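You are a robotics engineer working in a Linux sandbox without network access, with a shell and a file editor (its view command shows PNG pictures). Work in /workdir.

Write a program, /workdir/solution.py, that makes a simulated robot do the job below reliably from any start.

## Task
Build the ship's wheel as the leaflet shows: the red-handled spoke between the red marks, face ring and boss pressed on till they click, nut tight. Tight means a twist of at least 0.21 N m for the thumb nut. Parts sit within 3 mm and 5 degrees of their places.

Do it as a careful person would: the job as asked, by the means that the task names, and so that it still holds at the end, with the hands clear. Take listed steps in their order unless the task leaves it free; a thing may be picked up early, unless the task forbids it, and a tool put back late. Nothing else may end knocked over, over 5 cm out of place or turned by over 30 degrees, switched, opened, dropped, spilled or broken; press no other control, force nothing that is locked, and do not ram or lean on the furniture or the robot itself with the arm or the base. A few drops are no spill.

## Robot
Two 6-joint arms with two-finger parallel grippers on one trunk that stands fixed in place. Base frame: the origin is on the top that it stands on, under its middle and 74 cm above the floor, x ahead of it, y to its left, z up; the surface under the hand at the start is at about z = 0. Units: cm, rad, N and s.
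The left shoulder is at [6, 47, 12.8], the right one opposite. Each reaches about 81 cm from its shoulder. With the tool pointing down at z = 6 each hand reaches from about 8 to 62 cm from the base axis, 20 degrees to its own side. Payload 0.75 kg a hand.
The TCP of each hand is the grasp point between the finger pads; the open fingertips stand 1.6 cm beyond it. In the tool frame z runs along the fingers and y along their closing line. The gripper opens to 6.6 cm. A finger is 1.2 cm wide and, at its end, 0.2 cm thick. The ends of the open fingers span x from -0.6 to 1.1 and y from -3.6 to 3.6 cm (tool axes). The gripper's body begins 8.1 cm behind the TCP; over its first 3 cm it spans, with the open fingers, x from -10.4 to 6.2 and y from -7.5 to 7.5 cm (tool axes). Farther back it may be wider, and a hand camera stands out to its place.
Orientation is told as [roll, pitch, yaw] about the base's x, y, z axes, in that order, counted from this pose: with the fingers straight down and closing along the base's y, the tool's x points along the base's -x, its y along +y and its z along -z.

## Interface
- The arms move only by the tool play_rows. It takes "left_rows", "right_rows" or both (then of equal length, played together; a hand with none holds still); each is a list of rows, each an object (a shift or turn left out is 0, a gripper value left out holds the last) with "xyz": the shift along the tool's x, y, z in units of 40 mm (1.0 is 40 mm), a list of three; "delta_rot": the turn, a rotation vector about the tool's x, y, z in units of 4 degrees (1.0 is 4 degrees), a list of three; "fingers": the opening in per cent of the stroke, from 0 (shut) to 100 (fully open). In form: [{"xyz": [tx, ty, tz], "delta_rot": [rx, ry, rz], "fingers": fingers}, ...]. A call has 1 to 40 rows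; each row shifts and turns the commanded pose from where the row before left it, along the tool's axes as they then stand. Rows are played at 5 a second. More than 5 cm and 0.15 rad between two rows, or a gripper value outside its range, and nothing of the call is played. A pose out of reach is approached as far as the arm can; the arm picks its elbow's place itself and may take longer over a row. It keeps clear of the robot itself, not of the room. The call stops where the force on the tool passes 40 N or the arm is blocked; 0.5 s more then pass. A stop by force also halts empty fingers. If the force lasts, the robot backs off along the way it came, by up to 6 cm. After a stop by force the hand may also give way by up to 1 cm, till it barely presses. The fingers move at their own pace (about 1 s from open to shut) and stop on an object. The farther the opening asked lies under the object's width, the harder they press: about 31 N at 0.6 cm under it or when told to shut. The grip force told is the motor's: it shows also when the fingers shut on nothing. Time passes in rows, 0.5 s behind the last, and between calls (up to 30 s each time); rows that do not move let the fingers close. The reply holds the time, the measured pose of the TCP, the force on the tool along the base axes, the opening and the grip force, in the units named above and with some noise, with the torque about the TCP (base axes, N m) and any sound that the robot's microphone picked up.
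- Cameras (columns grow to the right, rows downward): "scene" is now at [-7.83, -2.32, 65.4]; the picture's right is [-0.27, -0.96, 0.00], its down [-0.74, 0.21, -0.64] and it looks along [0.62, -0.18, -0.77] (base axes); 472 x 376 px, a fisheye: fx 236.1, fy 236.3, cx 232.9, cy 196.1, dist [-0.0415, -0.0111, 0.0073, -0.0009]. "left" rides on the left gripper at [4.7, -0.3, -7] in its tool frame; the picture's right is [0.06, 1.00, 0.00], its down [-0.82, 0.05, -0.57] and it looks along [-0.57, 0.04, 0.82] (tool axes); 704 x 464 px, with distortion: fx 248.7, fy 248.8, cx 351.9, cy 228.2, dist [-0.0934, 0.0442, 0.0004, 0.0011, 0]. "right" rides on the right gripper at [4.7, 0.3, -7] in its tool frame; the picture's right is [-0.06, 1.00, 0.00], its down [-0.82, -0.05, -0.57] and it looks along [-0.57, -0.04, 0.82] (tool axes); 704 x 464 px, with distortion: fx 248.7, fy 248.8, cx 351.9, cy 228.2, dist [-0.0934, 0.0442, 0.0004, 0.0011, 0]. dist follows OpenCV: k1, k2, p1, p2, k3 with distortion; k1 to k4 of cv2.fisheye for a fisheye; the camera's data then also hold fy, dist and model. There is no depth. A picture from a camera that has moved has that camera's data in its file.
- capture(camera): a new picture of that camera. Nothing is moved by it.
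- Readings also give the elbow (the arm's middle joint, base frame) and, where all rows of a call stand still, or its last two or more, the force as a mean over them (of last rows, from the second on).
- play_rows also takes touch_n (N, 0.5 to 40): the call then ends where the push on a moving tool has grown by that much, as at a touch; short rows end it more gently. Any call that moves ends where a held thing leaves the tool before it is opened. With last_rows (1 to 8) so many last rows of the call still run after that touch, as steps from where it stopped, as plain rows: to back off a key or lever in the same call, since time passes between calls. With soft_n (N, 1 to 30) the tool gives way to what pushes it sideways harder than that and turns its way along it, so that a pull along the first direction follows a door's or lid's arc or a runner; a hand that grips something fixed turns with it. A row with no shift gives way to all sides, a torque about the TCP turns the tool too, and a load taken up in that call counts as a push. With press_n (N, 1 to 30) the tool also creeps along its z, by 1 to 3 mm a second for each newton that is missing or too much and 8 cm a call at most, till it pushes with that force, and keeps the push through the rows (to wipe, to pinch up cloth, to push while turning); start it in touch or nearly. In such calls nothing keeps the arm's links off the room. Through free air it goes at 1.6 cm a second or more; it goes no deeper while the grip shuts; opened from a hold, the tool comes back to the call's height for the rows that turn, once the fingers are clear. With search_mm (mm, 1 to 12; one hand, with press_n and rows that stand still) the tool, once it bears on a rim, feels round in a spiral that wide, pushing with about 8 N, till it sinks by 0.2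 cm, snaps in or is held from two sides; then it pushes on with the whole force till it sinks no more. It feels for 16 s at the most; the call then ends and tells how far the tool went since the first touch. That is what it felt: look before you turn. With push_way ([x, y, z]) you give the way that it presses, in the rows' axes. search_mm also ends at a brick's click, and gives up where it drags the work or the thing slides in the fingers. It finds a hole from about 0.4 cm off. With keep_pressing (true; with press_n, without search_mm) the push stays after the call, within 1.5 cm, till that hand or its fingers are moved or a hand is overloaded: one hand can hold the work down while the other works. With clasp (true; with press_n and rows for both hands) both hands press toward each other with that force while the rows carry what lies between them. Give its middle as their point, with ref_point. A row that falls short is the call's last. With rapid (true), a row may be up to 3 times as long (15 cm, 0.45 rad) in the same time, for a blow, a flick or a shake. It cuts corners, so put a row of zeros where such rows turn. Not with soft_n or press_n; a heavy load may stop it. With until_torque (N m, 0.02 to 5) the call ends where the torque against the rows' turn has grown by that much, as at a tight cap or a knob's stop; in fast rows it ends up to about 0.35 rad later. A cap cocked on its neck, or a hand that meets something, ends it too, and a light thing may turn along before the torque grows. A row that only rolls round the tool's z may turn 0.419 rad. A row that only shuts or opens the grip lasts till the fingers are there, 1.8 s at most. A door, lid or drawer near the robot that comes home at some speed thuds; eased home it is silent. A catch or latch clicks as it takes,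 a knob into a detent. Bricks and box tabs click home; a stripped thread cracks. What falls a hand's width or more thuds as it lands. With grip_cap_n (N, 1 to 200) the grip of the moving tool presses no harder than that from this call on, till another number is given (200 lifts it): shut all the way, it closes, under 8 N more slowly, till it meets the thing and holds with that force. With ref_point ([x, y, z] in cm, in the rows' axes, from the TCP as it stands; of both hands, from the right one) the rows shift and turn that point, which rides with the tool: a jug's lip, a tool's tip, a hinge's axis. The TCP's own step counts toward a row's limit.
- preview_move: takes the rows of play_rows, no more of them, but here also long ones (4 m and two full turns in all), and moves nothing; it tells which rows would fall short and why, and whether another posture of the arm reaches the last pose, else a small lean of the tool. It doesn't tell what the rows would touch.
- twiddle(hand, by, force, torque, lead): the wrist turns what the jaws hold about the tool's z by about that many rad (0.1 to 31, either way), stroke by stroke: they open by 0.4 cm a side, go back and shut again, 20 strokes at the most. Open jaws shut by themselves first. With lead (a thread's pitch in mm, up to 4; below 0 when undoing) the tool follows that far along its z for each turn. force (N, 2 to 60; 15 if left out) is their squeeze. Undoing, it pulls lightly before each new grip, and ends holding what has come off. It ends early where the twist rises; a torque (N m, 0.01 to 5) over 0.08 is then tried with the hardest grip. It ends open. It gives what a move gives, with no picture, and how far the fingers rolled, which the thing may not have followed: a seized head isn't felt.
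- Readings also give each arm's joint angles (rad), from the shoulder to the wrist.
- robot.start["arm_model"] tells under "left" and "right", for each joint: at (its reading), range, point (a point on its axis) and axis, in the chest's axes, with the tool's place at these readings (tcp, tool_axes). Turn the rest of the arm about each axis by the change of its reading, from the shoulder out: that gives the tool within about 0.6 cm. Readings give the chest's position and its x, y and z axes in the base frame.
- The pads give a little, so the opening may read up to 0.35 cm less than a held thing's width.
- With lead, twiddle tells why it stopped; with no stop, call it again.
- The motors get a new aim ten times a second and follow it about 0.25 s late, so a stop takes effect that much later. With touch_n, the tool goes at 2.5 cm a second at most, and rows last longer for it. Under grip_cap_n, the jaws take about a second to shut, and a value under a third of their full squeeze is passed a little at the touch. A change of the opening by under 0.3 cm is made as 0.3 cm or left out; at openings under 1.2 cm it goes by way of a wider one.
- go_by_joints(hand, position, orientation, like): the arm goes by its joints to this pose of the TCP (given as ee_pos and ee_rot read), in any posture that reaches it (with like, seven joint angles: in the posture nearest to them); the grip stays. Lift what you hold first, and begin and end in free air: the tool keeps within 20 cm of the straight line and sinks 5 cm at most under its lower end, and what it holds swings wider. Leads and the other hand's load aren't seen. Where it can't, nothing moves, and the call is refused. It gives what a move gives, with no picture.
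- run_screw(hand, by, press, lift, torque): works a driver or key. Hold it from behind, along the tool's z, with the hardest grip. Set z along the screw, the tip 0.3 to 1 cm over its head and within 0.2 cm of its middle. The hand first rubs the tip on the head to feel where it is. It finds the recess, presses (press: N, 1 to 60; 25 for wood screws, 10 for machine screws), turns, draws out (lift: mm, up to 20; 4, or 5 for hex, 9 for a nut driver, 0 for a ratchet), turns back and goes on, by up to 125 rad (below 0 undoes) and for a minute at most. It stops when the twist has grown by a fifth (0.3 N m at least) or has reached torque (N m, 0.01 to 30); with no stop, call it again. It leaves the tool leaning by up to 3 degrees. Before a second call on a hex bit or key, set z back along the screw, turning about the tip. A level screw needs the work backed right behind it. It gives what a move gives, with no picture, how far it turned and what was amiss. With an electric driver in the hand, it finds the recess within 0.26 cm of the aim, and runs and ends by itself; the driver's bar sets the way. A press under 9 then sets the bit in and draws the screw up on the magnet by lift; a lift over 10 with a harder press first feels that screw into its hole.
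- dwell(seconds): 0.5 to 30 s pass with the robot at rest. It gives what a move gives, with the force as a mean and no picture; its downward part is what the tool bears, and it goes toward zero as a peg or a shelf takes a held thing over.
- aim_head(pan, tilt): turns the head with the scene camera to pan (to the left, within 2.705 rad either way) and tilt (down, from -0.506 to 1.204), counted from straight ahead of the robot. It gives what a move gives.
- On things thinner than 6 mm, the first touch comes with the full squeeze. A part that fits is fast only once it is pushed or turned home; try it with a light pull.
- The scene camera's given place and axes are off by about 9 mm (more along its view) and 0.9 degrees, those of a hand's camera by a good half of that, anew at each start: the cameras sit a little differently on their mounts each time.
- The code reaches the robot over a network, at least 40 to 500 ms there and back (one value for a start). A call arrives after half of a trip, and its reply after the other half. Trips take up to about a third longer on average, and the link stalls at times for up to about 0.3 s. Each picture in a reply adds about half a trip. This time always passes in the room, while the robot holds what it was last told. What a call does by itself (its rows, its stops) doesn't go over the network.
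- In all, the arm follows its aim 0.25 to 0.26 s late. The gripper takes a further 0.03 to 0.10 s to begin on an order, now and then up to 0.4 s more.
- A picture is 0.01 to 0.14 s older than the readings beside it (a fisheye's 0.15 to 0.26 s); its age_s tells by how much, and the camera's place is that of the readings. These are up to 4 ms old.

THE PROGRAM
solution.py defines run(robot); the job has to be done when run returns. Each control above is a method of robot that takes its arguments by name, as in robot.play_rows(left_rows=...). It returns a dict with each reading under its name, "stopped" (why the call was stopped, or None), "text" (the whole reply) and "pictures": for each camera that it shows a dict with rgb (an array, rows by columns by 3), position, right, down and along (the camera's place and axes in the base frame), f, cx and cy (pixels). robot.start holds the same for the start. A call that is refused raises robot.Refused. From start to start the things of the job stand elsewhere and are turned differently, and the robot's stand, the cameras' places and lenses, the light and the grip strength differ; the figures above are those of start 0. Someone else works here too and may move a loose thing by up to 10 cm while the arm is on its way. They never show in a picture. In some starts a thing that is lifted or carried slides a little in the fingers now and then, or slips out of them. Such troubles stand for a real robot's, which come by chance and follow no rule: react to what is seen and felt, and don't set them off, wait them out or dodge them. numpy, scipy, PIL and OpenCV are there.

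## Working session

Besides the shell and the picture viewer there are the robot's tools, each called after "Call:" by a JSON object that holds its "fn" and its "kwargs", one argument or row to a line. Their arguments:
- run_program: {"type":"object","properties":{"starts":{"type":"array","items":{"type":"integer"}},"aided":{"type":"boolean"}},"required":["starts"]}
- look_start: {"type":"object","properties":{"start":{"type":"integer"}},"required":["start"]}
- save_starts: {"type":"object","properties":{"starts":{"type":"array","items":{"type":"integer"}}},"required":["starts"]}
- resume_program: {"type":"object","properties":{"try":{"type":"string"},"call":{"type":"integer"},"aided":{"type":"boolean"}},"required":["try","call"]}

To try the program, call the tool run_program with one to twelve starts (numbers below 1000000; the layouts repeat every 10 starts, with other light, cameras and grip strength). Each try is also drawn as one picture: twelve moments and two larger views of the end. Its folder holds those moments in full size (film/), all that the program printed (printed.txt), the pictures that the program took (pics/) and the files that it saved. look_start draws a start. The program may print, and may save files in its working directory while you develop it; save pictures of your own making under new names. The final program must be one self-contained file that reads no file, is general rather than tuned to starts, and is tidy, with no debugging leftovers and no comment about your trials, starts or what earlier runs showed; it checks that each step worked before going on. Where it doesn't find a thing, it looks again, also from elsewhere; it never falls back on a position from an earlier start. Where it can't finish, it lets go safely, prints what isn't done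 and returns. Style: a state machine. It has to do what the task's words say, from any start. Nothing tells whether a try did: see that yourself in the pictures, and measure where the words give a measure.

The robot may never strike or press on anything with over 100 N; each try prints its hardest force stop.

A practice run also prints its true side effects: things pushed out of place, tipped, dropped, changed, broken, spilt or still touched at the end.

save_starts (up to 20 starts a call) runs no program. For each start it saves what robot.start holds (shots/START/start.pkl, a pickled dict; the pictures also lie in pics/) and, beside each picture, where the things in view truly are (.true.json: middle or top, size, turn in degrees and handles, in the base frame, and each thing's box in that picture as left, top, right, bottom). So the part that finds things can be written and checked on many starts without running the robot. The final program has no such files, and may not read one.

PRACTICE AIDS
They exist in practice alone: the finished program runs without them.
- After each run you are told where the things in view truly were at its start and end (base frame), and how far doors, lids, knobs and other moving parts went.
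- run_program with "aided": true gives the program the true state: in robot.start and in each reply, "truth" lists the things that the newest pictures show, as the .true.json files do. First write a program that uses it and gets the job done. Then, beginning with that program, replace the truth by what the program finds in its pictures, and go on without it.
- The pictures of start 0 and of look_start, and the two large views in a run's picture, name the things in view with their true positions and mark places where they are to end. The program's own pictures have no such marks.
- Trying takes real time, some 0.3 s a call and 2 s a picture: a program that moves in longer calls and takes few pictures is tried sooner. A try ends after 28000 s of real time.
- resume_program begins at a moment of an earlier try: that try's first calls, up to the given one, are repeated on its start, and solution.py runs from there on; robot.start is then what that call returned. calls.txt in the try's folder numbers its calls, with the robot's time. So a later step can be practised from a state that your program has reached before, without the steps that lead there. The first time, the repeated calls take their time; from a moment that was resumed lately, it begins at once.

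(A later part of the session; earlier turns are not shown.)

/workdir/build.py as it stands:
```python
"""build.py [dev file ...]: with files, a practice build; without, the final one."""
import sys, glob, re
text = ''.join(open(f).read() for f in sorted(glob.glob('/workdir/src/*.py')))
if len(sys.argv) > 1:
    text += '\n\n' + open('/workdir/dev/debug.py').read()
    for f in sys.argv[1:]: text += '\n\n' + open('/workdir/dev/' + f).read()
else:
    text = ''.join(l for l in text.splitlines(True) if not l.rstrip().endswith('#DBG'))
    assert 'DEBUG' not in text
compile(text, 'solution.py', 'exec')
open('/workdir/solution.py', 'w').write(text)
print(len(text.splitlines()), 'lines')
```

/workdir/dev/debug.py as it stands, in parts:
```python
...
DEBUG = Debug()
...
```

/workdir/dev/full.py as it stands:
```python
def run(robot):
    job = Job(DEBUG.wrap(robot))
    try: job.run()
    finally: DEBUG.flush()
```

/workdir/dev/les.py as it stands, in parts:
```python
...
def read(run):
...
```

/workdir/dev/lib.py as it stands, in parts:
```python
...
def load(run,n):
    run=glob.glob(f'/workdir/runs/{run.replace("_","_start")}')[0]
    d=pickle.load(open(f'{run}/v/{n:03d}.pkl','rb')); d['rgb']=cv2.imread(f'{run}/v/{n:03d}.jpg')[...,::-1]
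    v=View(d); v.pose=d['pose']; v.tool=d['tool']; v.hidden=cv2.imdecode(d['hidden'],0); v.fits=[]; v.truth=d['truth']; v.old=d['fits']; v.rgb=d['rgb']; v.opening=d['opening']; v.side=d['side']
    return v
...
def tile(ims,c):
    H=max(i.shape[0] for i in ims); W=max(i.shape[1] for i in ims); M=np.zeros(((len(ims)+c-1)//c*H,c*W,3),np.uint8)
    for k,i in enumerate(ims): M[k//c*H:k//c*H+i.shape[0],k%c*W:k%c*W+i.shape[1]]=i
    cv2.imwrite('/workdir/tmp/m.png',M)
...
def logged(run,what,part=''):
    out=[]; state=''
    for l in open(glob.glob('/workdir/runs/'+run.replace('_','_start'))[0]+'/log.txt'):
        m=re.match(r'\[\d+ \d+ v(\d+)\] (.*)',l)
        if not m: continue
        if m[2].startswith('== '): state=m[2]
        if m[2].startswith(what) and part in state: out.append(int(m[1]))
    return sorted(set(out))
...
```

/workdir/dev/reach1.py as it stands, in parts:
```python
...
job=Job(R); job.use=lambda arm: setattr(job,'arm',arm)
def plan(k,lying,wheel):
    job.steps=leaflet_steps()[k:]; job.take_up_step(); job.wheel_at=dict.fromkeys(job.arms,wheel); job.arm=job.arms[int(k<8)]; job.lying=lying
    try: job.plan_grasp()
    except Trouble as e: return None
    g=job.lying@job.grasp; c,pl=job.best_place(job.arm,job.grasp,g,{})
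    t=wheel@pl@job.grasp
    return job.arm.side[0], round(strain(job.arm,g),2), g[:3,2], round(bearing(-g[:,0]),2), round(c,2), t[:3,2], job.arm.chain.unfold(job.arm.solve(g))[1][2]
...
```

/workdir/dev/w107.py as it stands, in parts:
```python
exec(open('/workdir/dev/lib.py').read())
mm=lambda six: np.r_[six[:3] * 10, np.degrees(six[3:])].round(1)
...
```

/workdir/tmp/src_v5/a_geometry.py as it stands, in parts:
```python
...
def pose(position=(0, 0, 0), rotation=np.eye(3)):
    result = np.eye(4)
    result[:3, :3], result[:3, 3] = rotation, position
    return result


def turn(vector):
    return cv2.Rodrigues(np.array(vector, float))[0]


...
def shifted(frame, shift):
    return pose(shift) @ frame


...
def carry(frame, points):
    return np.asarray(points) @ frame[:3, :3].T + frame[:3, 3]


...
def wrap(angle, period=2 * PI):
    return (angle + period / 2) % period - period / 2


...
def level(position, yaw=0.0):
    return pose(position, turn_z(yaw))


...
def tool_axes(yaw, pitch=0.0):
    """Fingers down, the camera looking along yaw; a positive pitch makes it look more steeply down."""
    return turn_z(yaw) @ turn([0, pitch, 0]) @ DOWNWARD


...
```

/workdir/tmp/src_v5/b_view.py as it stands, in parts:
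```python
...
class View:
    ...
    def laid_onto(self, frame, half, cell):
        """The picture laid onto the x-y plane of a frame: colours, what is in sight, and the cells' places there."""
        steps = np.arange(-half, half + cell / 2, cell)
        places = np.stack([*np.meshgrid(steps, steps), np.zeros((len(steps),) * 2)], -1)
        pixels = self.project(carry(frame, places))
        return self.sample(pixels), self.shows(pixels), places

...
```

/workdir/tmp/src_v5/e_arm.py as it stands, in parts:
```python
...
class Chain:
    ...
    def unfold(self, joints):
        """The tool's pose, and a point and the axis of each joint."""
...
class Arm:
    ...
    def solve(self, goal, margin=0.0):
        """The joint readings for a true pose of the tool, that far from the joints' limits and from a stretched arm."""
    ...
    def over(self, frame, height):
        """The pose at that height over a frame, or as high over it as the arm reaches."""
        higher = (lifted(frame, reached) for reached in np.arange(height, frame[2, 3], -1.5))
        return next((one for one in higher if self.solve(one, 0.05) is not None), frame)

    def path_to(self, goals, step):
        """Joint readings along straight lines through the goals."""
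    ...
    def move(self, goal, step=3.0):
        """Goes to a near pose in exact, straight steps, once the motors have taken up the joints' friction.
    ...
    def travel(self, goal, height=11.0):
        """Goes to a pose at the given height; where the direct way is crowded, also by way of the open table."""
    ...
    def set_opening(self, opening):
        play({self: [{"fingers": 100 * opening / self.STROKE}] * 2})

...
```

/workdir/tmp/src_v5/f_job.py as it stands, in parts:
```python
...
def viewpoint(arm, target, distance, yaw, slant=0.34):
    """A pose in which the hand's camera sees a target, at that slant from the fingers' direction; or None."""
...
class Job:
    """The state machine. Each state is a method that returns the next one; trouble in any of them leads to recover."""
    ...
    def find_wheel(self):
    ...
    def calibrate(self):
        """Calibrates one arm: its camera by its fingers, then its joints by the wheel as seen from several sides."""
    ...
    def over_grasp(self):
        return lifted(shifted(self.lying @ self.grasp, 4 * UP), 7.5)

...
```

Call:
{"fn": "run_program", "kwargs": {
  "starts": [100,101,102,103]
}}

```text
start 100: the program ran to its end; ended at 1579 s after 998 calls; force stops 0; side effects: none; picture: runs/031_start100/film.png
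truly, at the start (base frame, cm): wheel back middle [21.1, -0.9, 3.1], turned 152.0 degrees; red handled spoke middle [30.1, 30.9, 2.3], turned -87.0 degrees; spoke middle [30.3, 27.1, 2.3], turned -87.0 degrees; spoke middle [30.5, 23.3, 2.3], turned -87.0 degrees; spoke middle [29.2, 49.8, 2.3], turned -87.0 degrees; spoke middle [29.4, 46.0, 2.3], turned -87.0 degrees; spoke middle [29.5, 42.3, 2.3], turned -87.0 degrees; spoke middle [29.7, 38.5, 2.3], turned -87.0 degrees; spoke middle [29.9, 34.7, 2.3], turned -87.0 degrees; hub plate middle [28.6, -31.7, 1.4], turned -88.0 degrees; face ring middle [27.1, -30.9, 2.2], turned 16.0 degrees; thumb nut middle [33.8, -47.0, 1.4], turned -88.0 degrees; red boss middle [24.9, -49.0, 1.8], turned 179.0 degrees; wheel parts board middle [28.8, -35.7, 0.8], turned -88.0 degrees; leaflet middle [55.0, -2.3, 13.3], turned -91.0 degrees; wheel parts board middle [29.3, 36.6, 1.3], turned -87.0 degrees
truly, at the end (base frame, cm): wheel back middle [24.1, -7.7, 3.1], turned 147.0 degrees; red handled spoke middle [19.8, -14.3, 2.6], turned 147.0 degrees; spoke middle [17.5, -3.3, 2.6], turned 56.0 degrees; spoke middle [22.6, 0.1, 2.6], turned 11.0 degrees; spoke middle [30.8, -12.1, 2.6], turned -123.0 degrees; spoke middle [25.8, -15.4, 2.6], turned -168.0 degrees; spoke middle [31.8, -6.2, 2.6], turned -78.0 degrees; spoke middle [28.5, -1.2, 2.6], turned -34.0 degrees; spoke middle [16.4, -9.3, 2.6], turned 101.0 degrees; hub plate middle [24.1, -7.8, 3.9], turned -59.0 degrees; face ring middle [24.1, -7.7, 4.0], turned -34.0 degrees; thumb nut middle [24.1, -7.7, 4.8], turned -89.0 degrees; red boss middle [24.1, -7.7, 6.3], turned -154.0 degrees; wheel parts board middle [28.8, -35.7, 0.8], turned -88.0 degrees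; wheel parts board middle [29.3, 36.3, 1.3], turned -87.0 degrees; leaflet middle [55.0, -2.3, 13.3], turned -91.0 degrees
Setback with the red-handled spoke: the sightings of the wheel don't agree.
Setback with the spoke: a move was stopped: stopped in row 8 (left hand): the arm was blocked (upper arm on something outside); the commanded pose is now the measured one.
The wheel is built.

start 101: the program ran to its end; ended at 1334 s after 939 calls; force stops 0; side effects: none; picture: runs/031_start101/film.png
truly, at the start (base frame, cm): wheel back middle [24.8, 1.0, 3.1], turned 76.0 degrees; red handled spoke middle [37.0, 30.9, 2.3], turned -91.0 degrees; spoke middle [37.0, 27.1, 2.3], turned -91.0 degrees; spoke middle [36.9, 23.3, 2.3], turned -91.0 degrees; spoke middle [37.4, 49.9, 2.3], turned -91.0 degrees; spoke middle [37.3, 46.1, 2.3], turned -91.0 degrees; spoke middle [37.3, 42.3, 2.3], turned -91.0 degrees; spoke middle [37.2, 38.5, 2.3], turned -91.0 degrees; spoke middle [37.1, 34.7, 2.3], turned -91.0 degrees; hub plate middle [31.7, -29.7, 1.4], turned -92.0 degrees; face ring middle [31.7, -29.7, 2.2], turned -92.0 degrees; thumb nut middle [35.6, -46.4, 1.4], turned 76.0 degrees; red boss middle [28.2, -45.6, 1.8], turned -32.0 degrees; leaflet middle [58.9, -8.4, 13.3], turned -86.0 degrees; wheel parts board middle [31.6, -33.7, 0.8], turned -92.0 degrees; wheel parts board middle [36.6, 36.7, 1.3], turned -91.0 degrees
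truly, at the end (base frame, cm): wheel back middle [31.6, 5.7, 3.1], turned 75.0 degrees; red handled spoke middle [24.0, 7.8, 2.6], turned 75.0 degrees; spoke middle [38.4, 9.7, 2.6], turned -60.0 degrees; spoke middle [27.6, 12.5, 2.6], turned 31.0 degrees; spoke middle [33.5, 13.4, 2.6], turned -15.0 degrees; spoke middle [29.5, -2.0, 2.6], turned 165.0 degrees; spoke middle [24.8, 1.8, 2.6], turned 120.0 degrees; spoke middle [35.5, -1.0, 2.6], turned -150.0 degrees; spoke middle [39.1, 3.7, 2.6], turned -105.0 degrees; hub plate middle [31.6, 5.7, 3.9], turned -136.0 degrees; face ring middle [31.6, 5.7, 4.0], turned -105.0 degrees; thumb nut middle [31.6, 5.7, 4.8], turned 125.0 degrees; red boss middle [31.6, 5.7, 6.3], turned 15.0 degrees; wheel parts board middle [31.6, -33.7, 0.8], turned -92.0 degrees; wheel parts board middle [36.6, 36.7, 1.3], turned -91.0 degrees; leaflet middle [58.9, -8.4, 13.3], turned -86.0 degrees
Setback with the red-handled spoke: the sightings of the wheel don't agree.
The wheel is built.

start 102: the program ran to its end; ended at 1128 s after 906 calls; force stops 0; side effects: none; picture: runs/031_start102/film.png
truly, at the start (base frame, cm): wheel back middle [29.7, 1.7, 3.1], turned -31.0 degrees; red handled spoke middle [35.9, 30.9, 2.3], turned -93.0 degrees; spoke middle [35.7, 27.1, 2.3], turned -93.0 degrees; spoke middle [35.5, 23.3, 2.3], turned -93.0 degrees; spoke middle [36.9, 49.9, 2.3], turned -93.0 degrees; spoke middle [36.7, 46.1, 2.3], turned -93.0 degrees; spoke middle [36.5, 42.3, 2.3], turned -93.0 degrees; spoke middle [36.3, 38.5, 2.3], turned -93.0 degrees; spoke middle [36.1, 34.7, 2.3], turned -93.0 degrees; hub plate middle [29.5, -29.3, 1.4], turned -76.0 degrees; face ring middle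 [29.5, -29.3, 2.2], turned -76.0 degrees; thumb nut middle [37.7, -43.3, 1.4], turned -76.0 degrees; red boss middle [29.0, -45.5, 1.8], turned -76.0 degrees; leaflet middle [60.4, 3.5, 13.3], turned -91.0 degrees; wheel parts board middle [30.5, -33.2, 0.8], turned -76.0 degrees; wheel parts board middle [35.6, 36.7, 1.3], turned -93.0 degrees
truly, at the end (base frame, cm): wheel back middle [29.6, 1.7, 3.1], turned -31.0 degrees; red handled spoke middle [33.7, 8.4, 2.6], turned -31.0 degrees; spoke middle [31.6, -5.9, 2.6], turned -166.0 degrees; spoke middle [37.2, 3.6, 2.6], turned -76.0 degrees; spoke middle [36.4, -2.5, 2.6], turned -121.0 degrees; spoke middle [22.9, 5.7, 2.6], turned 59.0 degrees; spoke middle [25.6, -5.1, 2.6], turned 149.0 degrees; spoke middle [27.7, 9.3, 2.6], turned 14.0 degrees; spoke middle [22.0, -0.3, 2.6], turned 104.0 degrees; hub plate middle [29.7, 1.6, 3.9], turned -78.0 degrees; face ring middle [29.6, 1.7, 4.0], turned -121.0 degrees; thumb nut middle [29.6, 1.7, 4.8], turned -106.0 degrees; red boss middle [29.6, 1.7, 6.3], turned -47.0 degrees; wheel parts board middle [30.5, -33.2, 0.8], turned -76.0 degrees; wheel parts board middle [35.6, 36.7, 1.3], turned -93.0 degrees
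truly, parts that move: left small pail handle turns from 0 (shut) to 266 (open) degrees: -0 at the start, -0 to -0 on the way, -0 at the end
The wheel is built.

start 103: the program ran to its end; ended at 1367 s after 919 calls; force stops 0; side effects: none; picture: runs/031_start103/film.png
truly, at the start (base frame, cm): wheel back middle [24.2, 0.3, 3.1], turned 138.0 degrees; red handled spoke middle [34.7, 27.6, 2.3], turned -81.0 degrees; spoke middle [35.2, 23.8, 2.3], turned -81.0 degrees; spoke middle [35.8, 20.0, 2.3], turned -81.0 degrees; spoke middle [31.8, 46.4, 2.3], turned -81.0 degrees; spoke middle [32.4, 42.6, 2.3], turned -81.0 degrees; spoke middle [33.0, 38.8, 2.3], turned -81.0 degrees; spoke middle [33.5, 35.1, 2.3], turned -81.0 degrees; spoke middle [34.1, 31.3, 2.3], turned -81.0 degrees; hub plate middle [20.1, -49.1, 1.4], turned 93.0 degrees; face ring middle [30.7, -27.6, 2.2], turned 91.0 degrees; thumb nut middle [35.2, -46.1, 1.4], turned -92.0 degrees; red boss middle [26.2, -45.8, 1.8], turned -92.0 degrees; wheel parts board middle [31.1, -34.5, 0.8], turned -92.0 degrees; leaflet middle [61.2, 8.3, 13.3], turned -91.0 degrees; wheel parts board middle [33.3, 33.2, 1.3], turned -81.0 degrees
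truly, at the end (base frame, cm): wheel back middle [24.2, 0.1, 3.1], turned 139.0 degrees; red handled spoke middle [19.0, -5.7, 2.6], turned 139.0 degrees; spoke middle [18.2, 5.3, 2.6], turned 48.0 degrees; spoke middle [16.3, -0.4, 2.6], turned 94.0 degrees; spoke middle [24.7, -7.7, 2.6], turned -176.0 degrees; spoke middle [30.1, -5.0, 2.6], turned -131.0 degrees; spoke middle [32.0, 0.6, 2.6], turned -86.0 degrees; spoke middle [29.3, 6.1, 2.6], turned -42.0 degrees; spoke middle [23.7, 7.9, 2.6], turned 4.0 degrees; hub plate middle [24.2, 0.1, 3.9], turned 112.0 degrees; face ring middle [24.2, 0.1, 4.0], turned 49.0 degrees; thumb nut middle [24.2, 0.1, 4.8], turned -86.0 degrees; red boss middle [24.2, 0.1, 6.3], turned -73.0 degrees; wheel parts board middle [31.1, -34.5, 0.8], turned -92.0 degrees; wheel parts board middle [33.3, 33.1, 1.3], turned -81.0 degrees; leaflet middle [61.2, 8.3, 13.3], turned -91.0 degrees
truly, parts that move: left small pail handle turns from 0 (shut) to 266 (open) degrees: -0 at the start, -0 to -0 on the way, -0 at the end
The wheel is built.
```

View /workdir/runs/031_start100/film.png

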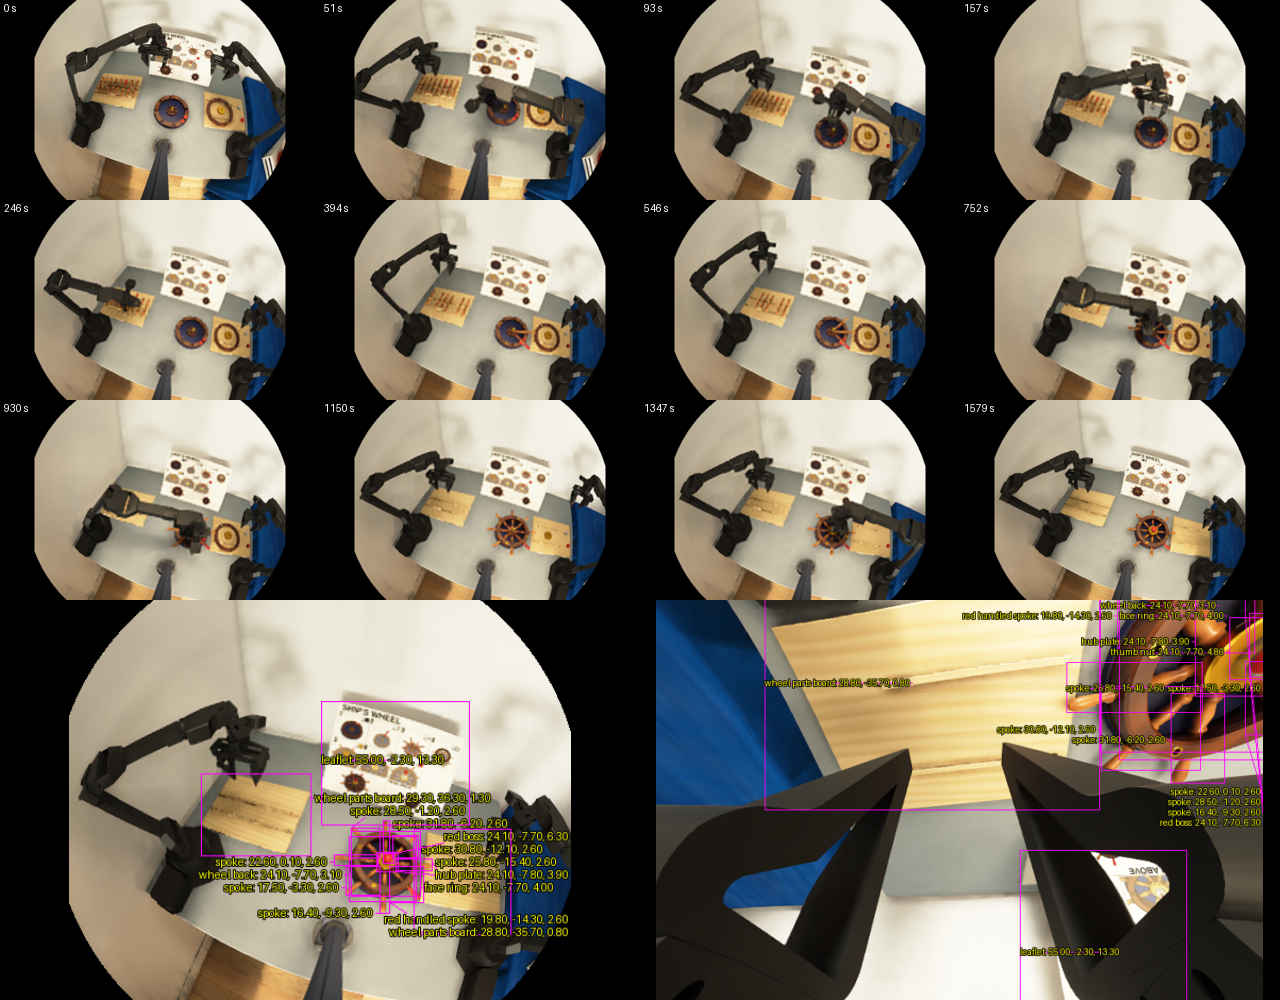

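```bash
cd /workdir/runs/031_start100; ls; ls film; ls pics | head -5; ls pics | wc -l; head -5 calls.txt | cut -c1-300; grep -n -i "block" calls.txt | cut -c1-400; cat printed.txt
```

```text
calls.txt
film
film.png
pics
printed.txt
solution.py
00_0s.png
01_51s.png
02_93s.png
03_157s.png
04_246s.png
05_394s.png
06_546s.png
07_752s.png
08_930s.png
09_1150s.png
10_1347s.png
11_1579s.png
000_left.json
000_left.png
000_right.json
000_right.png
000_scene.json
302
1 1.1 s go_by_joints
2 3.7 s play_rows
3 4.8 s go_by_joints
4 6.0 s go_by_joints
5 7.0 s go_by_joints
Setback with the red-handled spoke: the sightings of the wheel don't agree.
Setback with the spoke: a move was stopped: stopped in row 8 (left hand): the arm was blocked (upper arm on something outside); the commanded pose is now the measured one.
The wheel is built.
```

```bash
cd /workdir/runs/031_start100; ls pics | sed -n 1,40p | tr '\n' ' '; cat pics/005_right.json 2>/dev/null | head -c 900; echo; python3 - <<'E'
import json,glob
for f in sorted(glob.glob('pics/*.json'))[:90]:
    d=json.load(open(f)); print(f[5:-5], [round(x,1) for x in d['position']], [round(x,2) for x in d['along']], d.get('time'))
E
awk '$4=="capture"{n++; print n, $0}' calls.txt | sed -n 15,60p | tr '\n' ';'
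```

```text
000_left.json 000_left.png 000_right.json 000_right.png 000_scene.json 000_scene.png 012_right.json 012_right.png 014_right.json 014_right.png 021_right.json 021_right.png 027_right.json 027_right.png 033_right.json 033_right.png 048_scene.json 048_scene.png 050_right.json 050_right.png 052_right.json 052_right.png 059_right.json 059_right.png 065_right.json 065_right.png 071_right.json 071_right.png 081_right.json 081_right.png 091_right.json 091_right.png 1006_right.json 1006_right.png 1009_right.json 1009_right.png 101_left.json 101_left.png 1029_right.json 1029_right.png 
000_left [28.9, 11.1, 29.1] [0.57, 0.04, -0.82] None
000_right [31.5, -20.6, 29.2] [0.57, -0.04, -0.82] None
000_scene [-9.2, 1.5, 63.7] [0.45, 0.1, -0.89] None
012_right [21.1, -32.7, 27.1] [0.58, -0.03, -0.82] None
014_right [21.1, -32.7, 27.1] [0.58, -0.03, -0.82] None
021_right [16.8, 0.8, 29.1] [0.35, -0.03, -0.93] None
027_right [21.7, -3.2, 23.0] [0.1, 0.32, -0.94] None
033_right [23.4, -2.0, 19.4] [-0.22, 0.19, -0.96] None
048_scene [-8.5, 2.8, 64.8] [0.55, 0.2, -0.81] None
050_right [21.1, -33.7, 26.9] [0.57, -0.05, -0.82] None
052_right [21.1, -33.8, 26.9] [0.57, -0.04, -0.82] None
059_right [19.9, -5.8, 29.1] [0.36, -0.04, -0.93] None
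065_right [24.8, -9.7, 23.0] [0.09, 0.31, -0.95] None
071_right [26.5, -8.5, 19.3] [-0.23, 0.18, -0.95] None
081_right [22.7, -8.0, 16.8] [0.36, -0.09, -0.93] None
091_right [23.3, -5.9, 20.7] [0.15, -0.38, -0.91] None
1006_right [21.0, -51.7, 14.7] [0.45, 0.27, -0.85] None
1009_right [21.3, -51.2, 14.7] [0.46, 0.27, -0.85] None
101_left [21.1, 32.9, 27.2] [0.58, 0.04, -0.81] None
1029_right [22.2, -11.9, 19.6] [0.32, 0.43, -0.84] None
1033_right [22.3, -11.7, 15.4] [0.32, 0.44, -0.84] None
1036_right [22.4, -11.7, 15.5] [0.32, 0.44, -0.84] None
1039_right [22.4, -11.7, 15.3] [0.32, 0.43, -0.84] None
103_left [21.1, 32.9, 27.2] [0.58, 0.04, -0.81] None
1043_right [22.3, -11.7, 14.3] [0.31, 0.44, -0.84] None
1053_right [22.4, -11.6, 18.3] [0.31, 0.43, -0.85] None
109_left [18.9, -1.9, 29.2] [0.4, -0.1, -0.91] None
115_left [22.0, -0.1, 21.7] [0.14, -0.59, -0.79] None
121_left [24.1, -4.2, 19.0] [-0.18, -0.41, -0.9] None
131_left [22.0, -5.8, 17.3] [0.39, -0.05, -0.92] None
140_left [23.6, -9.2, 21.6] [0.09, 0.34, -0.94] None
147_left [30.2, 35.9, 32.4] [0.49, 0.05, -0.87] None
155_left [19.8, 29.5, 11.7] [0.87, 0.09, -0.49] None
158_left [19.9, 30.0, 11.7] [0.87, 0.09, -0.49] None
180_left [24.7, -5.5, 12.5] [-0.43, -0.76, -0.49] None
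183_left [24.9, -5.5, 9.2] [-0.43, -0.76, -0.49] None
186_left [24.9, -5.5, 9.6] [-0.43, -0.77, -0.48] None
189_left [24.8, -5.3, 9.1] [-0.43, -0.76, -0.48] None
192_left [24.9, -5.5, 9.5] [-0.43, -0.77, -0.48] None
198_left [24.9, -5.5, 7.6] [-0.43, -0.77, -0.48] None
204_left [24.9, -5.6, 11.7] [-0.43, -0.77, -0.48] None
214_left [30.3, 35.8, 32.4] [0.49, 0.05, -0.87] None
222_left [19.1, 45.2, 11.7] [0.87, 0.1, -0.48] None
245_left [23.1, -5.5, 12.5] [0.24, -0.84, -0.48] None
249_left [23.1, -5.5, 9.4] [0.23, -0.85, -0.48] None
252_left [23.2, -5.7, 9.4] [0.23, -0.85, -0.48] None
255_left [23.2, -5.5, 9.5] [0.23, -0.85, -0.48] None
261_left [23.4, -5.6, 7.8] [0.23, -0.85, -0.48] None
267_left [23.3, -5.6, 12.1] [0.22, -0.85, -0.47] None
276_left [30.2, 35.9, 32.5] [0.49, 0.05, -0.87] None
292_left [20.9, -4.7, 25.0] [0.4, -0.09, -0.91] None
299_left [23.9, 41.7, 32.4] [0.49, 0.05, -0.87] None
307_left [19.1, 48.9, 11.6] [0.87, 0.09, -0.48] None
328_left [22.0, -6.7, 12.6] [0.76, -0.43, -0.48] None
332_left [22.2, -6.8, 9.5] [0.75, -0.44, -0.5] None
335_left [22.3, -6.7, 9.4] [0.76, -0.45, -0.48] None
341_left [22.3, -6.8, 7.7] [0.76, -0.45, -0.48] None
347_left [22.3, -6.9, 12.1] [0.76, -0.45, -0.47] None
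355_left [30.2, 35.8, 32.4] [0.49, 0.05, -0.87] None
363_left [22.1, 41.3, 14.3] [0.57, 0.08, -0.82] None
383_left [24.6, -6.6, 15.1] [0.57, 0.05, -0.82] None
386_left [24.6, -6.6, 12.0] [0.57, 0.05, -0.82] None
389_left [24.6, -6.5, 12.2] [0.57, 0.04, -0.82] None
394_left [24.6, -6.6, 10.4] [0.57, 0.04, -0.82] None
400_left [24.6, -6.7, 14.6] [0.57, 0.04, -0.82] None
409_left [30.3, 35.9, 32.5] [0.48, 0.05, -0.87] None
416_left [22.3, 37.4, 14.2] [0.57, 0.08, -0.82] None
436_left [24.7, -7.2, 15.3] [0.26, 0.5, -0.82] None
440_left [24.7, -7.2, 12.0] [0.27, 0.51, -0.82] None
445_left [24.7, -7.2, 10.4] [0.27, 0.5, -0.82] None
451_left [24.7, -7.2, 14.5] [0.27, 0.5, -0.82] None
461_left [30.2, 35.9, 32.4] [0.48, 0.05, -0.87] None
468_left [32.5, 22.9, 14.3] [-0.57, -0.09, -0.82] None
472_left [32.3, 23.6, 14.4] [-0.57, -0.08, -0.82] None
491_left [21.4, 2.3, 15.2] [0.16, -0.55, -0.82] None
495_left [21.5, 2.3, 11.8] [0.17, -0.57, -0.81] None
498_left [21.4, 2.3, 11.8] [0.17, -0.57, -0.81] None
504_left [21.5, 2.3, 10.1] [0.17, -0.56, -0.81] None
510_left [21.5, 2.2, 14.3] [0.17, -0.56, -0.81] None
519_left [30.3, 35.8, 32.4] [0.49, 0.05, -0.87] None
527_left [22.9, 25.7, 14.3] [0.57, 0.07, -0.82] None
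530_left [23.0, 26.0, 14.4] [0.57, 0.08, -0.81] None
550_left [23.7, -6.8, 15.3] [-0.51, 0.26, -0.82] None
555_left [23.6, -6.7, 12.1] [-0.5, 0.26, -0.82] None
560_left [23.6, -6.7, 10.3] [-0.5, 0.26, -0.83] None
566_left [23.6, -6.8, 14.4] [-0.5, 0.26, -0.83] None
576_left [30.2, 35.9, 32.4] [0.49, 0.05, -0.87] None
584_left [22.5, 33.2, 14.3] [0.57, 0.09, -0.81] None
587_left [22.6, 33.6, 14.4] [0.58, 0.08, -0.81] None
606_left [22.9, -6.1, 15.1] [-0.52, -0.29, -0.8] None
15 84 143.5 s capture;16 89 155.0 s capture;17 94 163.6 s capture;18 99 171.8 s capture;19 107 186.0 s capture;20 115 198.1 s capture;21 121 209.3 s capture;22 128 230.3 s capture;23 131 233.7 s capture;24 150 259.8 s capture;25 153 263.3 s capture;26 156 266.5 s capture;27 159 270.0 s capture;28 162 273.4 s capture;29 167 279.0 s capture;30 173 286.3 s capture;31 182 300.7 s capture;32 189 324.8 s capture;33 210 358.3 s capture;34 214 362.8 s capture;35 217 366.2 s capture;36 220 369.7 s capture;37 225 375.3 s capture;38 231 382.6 s capture;39 239 396.5 s capture;40 254 433.7 s capture;41 260 444.1 s capture;42 267 468.6 s capture;43 287 499.9 s capture;44 291 504.3 s capture;45 294 507.8 s capture;46 299 513.7 s capture;47 305 521.0 s capture;48 313 533.9 s capture;49 320 554.3 s capture;50 339 580.3 s capture;51 342 583.8 s capture;52 345 587.2 s capture;53 350 592.9 s capture;54 356 600.1 s capture;55 364 613.2 s capture;56 371 632.7 s capture;57 390 657.8 s capture;58 394 662.5 s capture;59 399 667.9 s capture;60 405 675.6 s capture;
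```

```bash
cd /workdir; cat dev/resume.py; cat dev/reach1.py; sed -n 236,256p runs/031_start100/calls.txt; cat runs/031_start100/pics/276_left.json
```

```text
def run(robot):
    spy = DEBUG.wrap(robot)
    print(list(robot.start)[:40], list(robot.start.get('pictures', {})))
    if 'arm_model' not in robot.start:
        spy.start = dict(pickle.load(open('/workdir/shots/%d/start.pkl' % SAVED, 'rb')), **robot.start)
    if 'scene' not in spy.start.get('pictures', {}):
        spy.start = dict(spy.start, pictures=robot.capture(camera='scene')['pictures'])
    job = Job(spy)
    try: job.run()
    finally: DEBUG.flush()
import pickle,time
exec(open('/workdir/solution.py').read().split('import pickle, time, os')[0]); DEBUG=None
np.set_printoptions(precision=2, suppress=True, linewidth=200)
class R: start=pickle.load(open('/workdir/shots/0/start.pkl','rb'))
job=Job(R); job.use=lambda arm: setattr(job,'arm',arm)
def plan(k,lying,wheel):
    job.steps=leaflet_steps()[k:]; job.take_up_step(); job.wheel_at=dict.fromkeys(job.arms,wheel); job.arm=job.arms[int(k<8)]; job.lying=lying
    try: job.plan_grasp()
    except Trouble as e: return None
    g=job.lying@job.grasp; c,pl=job.best_place(job.arm,job.grasp,g,{})
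    t=wheel@pl@job.grasp
    return job.arm.side[0], round(strain(job.arm,g),2), g[:3,2], round(bearing(-g[:,0]),2), round(c,2), t[:3,2], job.arm.chain.unfold(job.arm.solve(g))[1][2]
if __name__=='__main__':
    W=level((24.2,.2,0),.3)
    t=time.time()
    for p in ((20.1,-49.1),(19,-47),(18,-47),(17,-45),(22,-40),(15,-33)): print('plate',p,plan(9,level((*p,.9)),W))
    print(time.time()-t)
    for y in (20,43,51): 
        for k in (0,2,4,6): print('spoke',y,k,plan(k,level((28.5,y,2.3),0),W))
    print(time.time()-t)
    for w in ((28.5,-6.9),(35,-7),(42,-3),(16,-8),(28,17)):
        W=level((*w,0),.3); print(w,[ (lambda r:r and r[4])(plan(k,level((28.5,35,2.3) if k<8 else (32,-35,1),0),W)) for k in range(12)])
236 393.7 s play_rows
237 394.8 s go_by_joints
238 396.1 s go_by_joints
239 396.5 s capture
240 411.6 s go_by_joints
241 414.6 s play_rows
242 415.7 s go_by_joints
243 416.8 s go_by_joints
244 417.9 s go_by_joints
245 419.1 s go_by_joints
246 420.1 s go_by_joints
247 421.4 s play_rows
248 422.7 s go_by_joints
249 424.0 s go_by_joints
250 425.1 s go_by_joints
251 431.0 s play_rows
252 432.2 s go_by_joints
253 433.4 s go_by_joints
254 433.7 s capture
255 435.6 s play_rows
256 436.8 s go_by_joints
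{"position": [30.24, 35.85, 32.47], "right": [-0.0865, 0.9962, 0.0054], "down": [0.8683, 0.0728, 0.4905], "along": [0.4883, 0.0471, -0.8714], "f": 248.7, "cx": 351.9, "cy": 228.2, "fy": 248.8, "dist": [-0.0934, 0.0442, 0.0004, 0.0011, 0], "model": "radial", "age_s": 0.021}
```

View /workdir/runs/031_start100/pics/276_left.png

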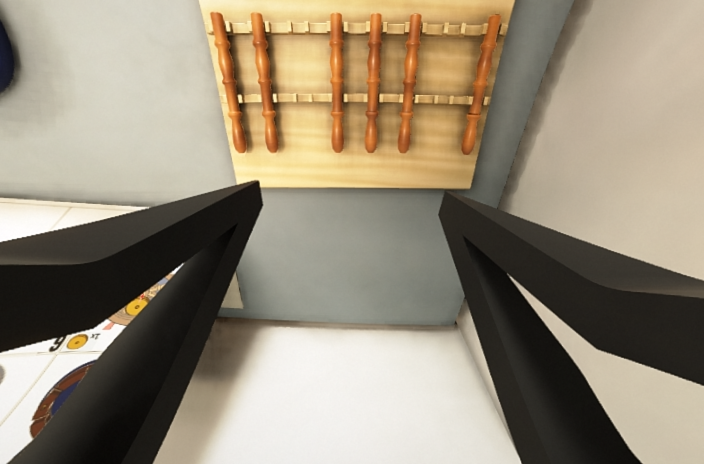

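```bash
cd /workdir; export OMP_NUM_THREADS=1 OPENBLAS_NUM_THREADS=1; python3 build.py full.py; cat > dev/blk.py <<'E'
exec(open('/workdir/dev/reach1.py').read().split("if __name__")[0])
arm=job.arms[1]
W=level((24.1,-7.7,0),np.radians(147+90))
look=viewpoint(arm,job.LOOKOUTS[0],30,0,.2)
print('look',look[:3,3], arm.solve(look))
for y,x in ((49.8,29.2),(46,29.4)):
  for k in (1,2,3):
    ly=level((x-2.55,y,2.3),np.radians(3))
    r=plan(k,ly,W); print(y,k,r)
    arm.joints=arm.solve(look)
    goal=job.over_grasp(); over=arm.over(goal,11)
    detour = [shifted(end, np.r_[(33, 36 * arm.sign) - end[:2, 3], 0]) for end in (arm.tool, over)]
    path = arm.path_to([over], 3)
    around = arm.path_to([frame for frame in detour if arm.solve(frame) is not None] + [over], 3)
    print(max(map(arm.crowding, around)), max(map(arm.crowding, path)))
    if k==2 and y>49:
      for j in path: 
        t,p,a=arm.chain.unfold(j); print('   ',j, 'elbow',p[2],'p1',p[1],'p3',p[3],'tool',t[:3,3])
print(arm.chain.limits, arm.chain.points, arm.chain.at)
E
python3 dev/blk.py
```

```text
1761 lines
look [34.24 36.29 24.37] [ 0.34 -0.12  1.66  0.04  1.71  0.34]
49.8 1 ('l', np.float64(0.01), array([ 0.43,  0.02, -0.9 ]), np.float64(0.05), np.float64(0.05), array([ 0.09, -0.43, -0.9 ]), array([-3.77, 45.07, 41.73]))
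0 0
49.8 2 ('l', np.float64(0.01), array([ 0.43,  0.02, -0.9 ]), np.float64(0.05), np.float64(0.04), array([ 0.36, -0.24, -0.9 ]), array([-3.77, 45.07, 41.73]))
0 0
    [ 0.34 -0.12  1.66  0.04  1.71  0.34] elbow [ 8.16 46.24 43.31] p1 [ 6.   47.   12.81] p3 [27.03 39.6  43.92] tool [34.24 36.29 24.37]
    [ 0.29 -0.21  1.81  0.04  1.58  0.29] elbow [ 5.45 47.17 43.39] p1 [ 6.   47.   12.81] p3 [24.62 41.46 42.89] tool [33.27 37.97 22.7 ]
    [ 0.24 -0.3   1.95  0.05  1.46  0.24] elbow [ 2.78 47.78 43.22] p1 [ 6.   47.   12.81] p3 [22.18 43.09 41.72] tool [32.3  39.66 21.03]
    [ 0.18 -0.39  2.08  0.05  1.35  0.18] elbow [ 0.18 48.07 42.82] p1 [ 6.   47.   12.81] p3 [19.72 44.49 40.41] tool [31.33 41.35 19.36]
    [ 0.12 -0.47  2.21  0.05  1.23  0.13] elbow [-2.31 48.01 42.23] p1 [ 6.   47.   12.81] p3 [17.29 45.63 38.97] tool [30.36 43.04 17.69]
    [ 0.05 -0.55  2.33  0.06  1.13  0.06] elbow [-4.66 47.58 41.47] p1 [ 6.   47.   12.81] p3 [14.91 46.51 37.41] tool [29.39 44.73 16.02]
    [-0.02 -0.63  2.44  0.06  1.02 -0.01] elbow [-6.79 46.76 40.59] p1 [ 6.   47.   12.81] p3 [12.62 47.12 35.76] tool [28.42 46.41 14.34]
    [-0.1  -0.7   2.55  0.07  0.91 -0.09] elbow [-8.63 45.52 39.63] p1 [ 6.   47.   12.81] p3 [10.48 47.45 34.01] tool [27.45 48.1  12.67]
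    [-0.2  -0.76  2.66  0.09  0.8  -0.19] elbow [-10.05  43.83  38.65] p1 [ 6.   47.   12.81] p3 [ 8.53 47.5  32.21] tool [26.48 49.79 11.  ]
49.8 3 ('l', np.float64(0.0), array([ 0.,  0., -1.]), np.float64(0.05), np.float64(0.53), array([ 0.03, -0.15, -0.99]), array([ 4.63, 46.81, 43.36]))
0 0
46 1 ('l', np.float64(0.01), array([ 0.43,  0.02, -0.9 ]), np.float64(0.05), np.float64(0.05), array([ 0.09, -0.43, -0.9 ]), array([-3.8 , 48.2 , 41.76]))
0.12210570808452559 0
46 2 ('l', np.float64(0.01), array([ 0.43,  0.02, -0.9 ]), np.float64(0.05), np.float64(0.04), array([ 0.36, -0.24, -0.9 ]), array([-3.8 , 48.2 , 41.76]))
0.12210570808452559 0
46 3 ('l', np.float64(0.0), array([ 0.,  0., -1.]), np.float64(0.05), np.float64(0.53), array([ 0.03, -0.15, -0.99]), array([ 4.65, 47.07, 43.37]))
0 0
[[-3.05  3.05]
 [-1.82  1.22]
 [ 0.03  3.11]
 [-3.05  3.05]
 [-1.83  2.2 ]
 [-3.05  3.05]] [[ 6.   47.    8.01]
 [ 6.   47.   12.81]
 [17.83 30.52 35.7 ]
 [29.24 14.62 39.87]
 [34.94  6.68 41.95]
 [34.85  6.8  31.48]] [0.95 0.53 0.83 0.   1.79 0.95]
```

```bash
cd /workdir; cp solution.py tmp/sol_practice.py; cat > solution.py <<'E'
import numpy as np, cv2
def run(robot):
    s = robot.start
    for k in s:
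        if k.startswith('left') or k in ('stopped', 'time'): print(k, s[k])
    for i, (pan, tilt) in enumerate(((1.3, .5), (2.0, .4), (2.6, .4))):
        robot.aim_head(pan=pan, tilt=tilt)
        r = robot.capture(camera='scene')
E
```

```text
(no output)
```

Call:
{"fn": "resume_program", "kwargs": {
  "try": "031_start100",
  "call": 241
}}

```text
start 100: the program ran to its end; ended at 422 s after 6 calls; force stops 0; side effects: none; picture: runs/032_start100/film.png
truly, at the start (base frame, cm): wheel back middle [21.1, -0.9, 3.1], turned 152.0 degrees; red handled spoke middle [30.1, 30.9, 2.3], turned -87.0 degrees; spoke middle [30.3, 27.1, 2.3], turned -87.0 degrees; spoke middle [30.5, 23.3, 2.3], turned -87.0 degrees; spoke middle [29.2, 49.8, 2.3], turned -87.0 degrees; spoke middle [29.4, 46.0, 2.3], turned -87.0 degrees; spoke middle [29.5, 42.3, 2.3], turned -87.0 degrees; spoke middle [29.7, 38.5, 2.3], turned -87.0 degrees; spoke middle [29.9, 34.7, 2.3], turned -87.0 degrees; hub plate middle [28.6, -31.7, 1.4], turned -88.0 degrees; face ring middle [27.1, -30.9, 2.2], turned 16.0 degrees; thumb nut middle [33.8, -47.0, 1.4], turned -88.0 degrees; red boss middle [24.9, -49.0, 1.8], turned 179.0 degrees; wheel parts board middle [28.8, -35.7, 0.8], turned -88.0 degrees; leaflet middle [55.0, -2.3, 13.3], turned -91.0 degrees; wheel parts board middle [29.3, 36.6, 1.3], turned -87.0 degrees
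truly, at the end (base frame, cm): wheel back middle [24.2, -7.6, 3.1], turned 147.0 degrees; red handled spoke middle [19.9, -14.2, 2.6], turned 147.0 degrees; spoke middle [30.3, 27.0, 2.3], turned -87.0 degrees; spoke middle [30.5, 23.2, 2.3], turned -87.0 degrees; spoke middle [29.2, 49.8, 2.3], turned -87.0 degrees; spoke middle [25.8, -15.4, 2.9], turned -167.0 degrees; spoke middle [29.6, 42.2, 2.3], turned -87.0 degrees; spoke middle [29.7, 38.4, 2.3], turned -87.0 degrees; spoke middle [29.9, 34.6, 2.3], turned -87.0 degrees; hub plate middle [28.6, -31.7, 1.4], turned -88.0 degrees; face ring middle [27.1, -31.1, 2.2], turned 16.0 degrees; red boss middle [24.9, -49.0, 1.8], turned 179.0 degrees; wheel parts board middle [29.3, 36.6, 1.3], turned -87.0 degrees; wheel parts board middle [28.8, -35.7, 0.8], turned -88.0 degrees; leaflet middle [55.0, -2.3, 13.3], turned -91.0 degrees
stopped stopped in row 8 (left hand): the arm was blocked (upper arm on something outside); the commanded pose is now the measured one
time 414.6
left_ee_pos [26.99, 41.8, 10.08]
left_ee_rot [0.03, -0.37, 0.077]
left_ft_force [3.1, -1.0, -4.8]
left_moment [-0.05, -0.08, -0.05]
left_opening 6.59
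left_grip_force 0.1
left_joint angles [0.431, -0.606, 0.0, 2.594, -0.269, 0.86, 0.658]
left_elbow [-5.1, 52.1, 40.89]
left joints allow a turn about the tool's z of [3.665, -2.269]
```

```bash
cd /workdir; ls runs/032_start100/pics; python3 - <<'E'
import cv2,glob,numpy as np
f=sorted(glob.glob('/workdir/runs/032_start100/pics/*scene.png'))
print(f)
cv2.imwrite('/workdir/tmp/m.png',np.hstack([cv2.imread(x) for x in f[-3:]]))
E
```

```text
283_scene.json
283_scene.png
285_scene.json
285_scene.png
287_scene.json
287_scene.png
['/workdir/runs/032_start100/pics/283_scene.png', '/workdir/runs/032_start100/pics/285_scene.png', '/workdir/runs/032_start100/pics/287_scene.png']
```

View /workdir/tmp/m.png

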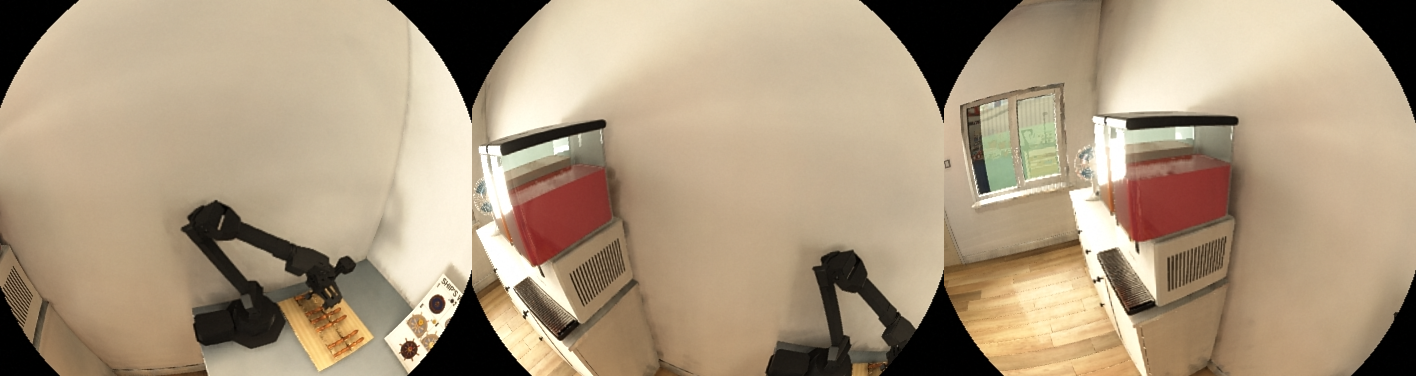

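```bash
cd /workdir; export OMP_NUM_THREADS=1 OPENBLAS_NUM_THREADS=1; cp tmp/sol_practice.py solution.py; cat > dev/wall.py <<'E'
exec(open('/workdir/dev/lib.py').read())
ims=[]
for s in range(50,60):
    n=logged(f'029_{s}','found')[0]
    v=load(f'029_{s}',n)
    col,seen,pl=v.laid_onto(pose((40,52,0)),18,.15)
    im=np.ascontiguousarray(np.clip(col,0,255).astype(np.uint8)[...,::-1])
    for y in (55,58,61,64):
        r=int((y-34)/.15); cv2.line(im,(0,r),(12,r),(0,0,255)); cv2.line(im,(228,r),(240,r),(0,0,255)); cv2.putText(im,str(y),(14,r+4),0,.35,(0,0,255))
    ims.append(im[60:])
tile(ims,5)
E
python3 dev/wall.py; cat > dev/elb.py <<'E'
exec(open('/workdir/dev/reach1.py').read().split("if __name__")[0])
import glob
arm=job.arms[1]
for d in sorted(glob.glob('/workdir/runs/029*')):
    best={}
    for l in open(d+'/lessons.txt'):
        if l.split()[1]!='l': continue
        t=l.split('|')[1].split(); j=np.array(t[:6],float); e=arm.chain.unfold(j)[1][2]
        if e[1]>best.get(t[-1],(0,0))[1]: best[t[-1]]=e
    print(d[-2:], {k:(round(float(v[0])),round(float(v[1]),1)) for k,v in best.items() if v[1]>48})
E
python3 dev/elb.py
```

```text
50 {'calibrate': (2, 50.1), 'find_part': (2, 50.1), 'approach': (2, 48.6), 'grip': (4, 48.0), 'carry': (2, 48.7), 'survey': (2, 50.1)}
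51 {'calibrate': (2, 50.1), 'find_part': (1, 50.2), 'survey': (1, 50.2)}
52 {'calibrate': (2, 50.1), 'find_part': (1, 50.2), 'survey': (1, 50.2)}
53 {'calibrate': (2, 50.1), 'find_wheel': (2, 50.1), 'find_part': (1, 50.3), 'survey': (1, 50.2)}
54 {'calibrate': (2, 50.1), 'find_part': (2, 50.1), 'approach': (3, 48.1), 'carry': (2, 48.3), 'survey': (2, 50.1)}
55 {'calibrate': (2, 50.1), 'find_part': (1, 50.2), 'survey': (1, 50.2)}
56 {'calibrate': (2, 50.1), 'find_part': (2, 50.0), 'survey': (2, 50.0)}
57 {'calibrate': (2, 50.1), 'find_part': (2, 50.1), 'approach': (2, 49.2), 'grip': (3, 48.4), 'carry': (2, 49.2), 'survey': (2, 50.1)}
58 {'calibrate': (2, 50.1), 'find_part': (1, 50.3), 'approach': (1, 49.5), 'grip': (3, 48.5), 'carry': (1, 49.7), 'survey': (1, 50.3)}
59 {'calibrate': (2, 50.1), 'find_part': (-1, 51.0), 'approach': (4, 48.0), 'carry': (4, 48.1), 'survey': (2, 50.1)}
60 {'calibrate': (2, 50.1), 'find_part': (2, 50.1), 'approach': (2, 48.7), 'grip': (4, 48.0), 'carry': (2, 48.8), 'survey': (2, 50.1)}
61 {'calibrate': (2, 50.1), 'find_part': (1, 50.2), 'survey': (1, 50.2)}
```

View /workdir/tmp/m.png

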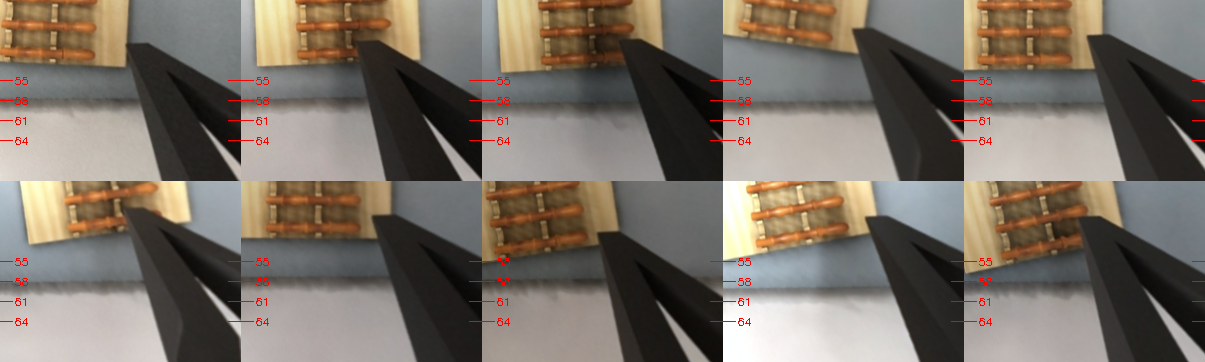

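```bash
cd /workdir; export OMP_NUM_THREADS=1 OPENBLAS_NUM_THREADS=1; cat > dev/touchwall.py <<'E'
def run(robot):
    job = Job(DEBUG.wrap(robot)); arm = job.arms[1]; job.uncalibrated = [arm]
    job.find_wheel(); job.calibrate()
    arm.set_opening(0)
    axes = turn([0.9, 0, 0]) @ tool_axes(0)
    for x in (36,):
        arm.travel(pose((x, 52, 16), axes), 16)
        for i in range(22):
            goal = pose((x, 54 + .4 * i, 16), axes)
            try: arm.move(goal)
            except Trouble as e: print(e); break
            tip = carry(arm.tool, (0, 0, 1.6)); lag = (goal - arm.tool)[1, 3]
            print(tip.round(2), round(lag, 2), arm.reply['left_ft_force'])
            if lag > .7: break
        arm.move(pose((x, 50, 16), axes))
E
python3 build.py touchwall.py
```

```text
1772 lines
```

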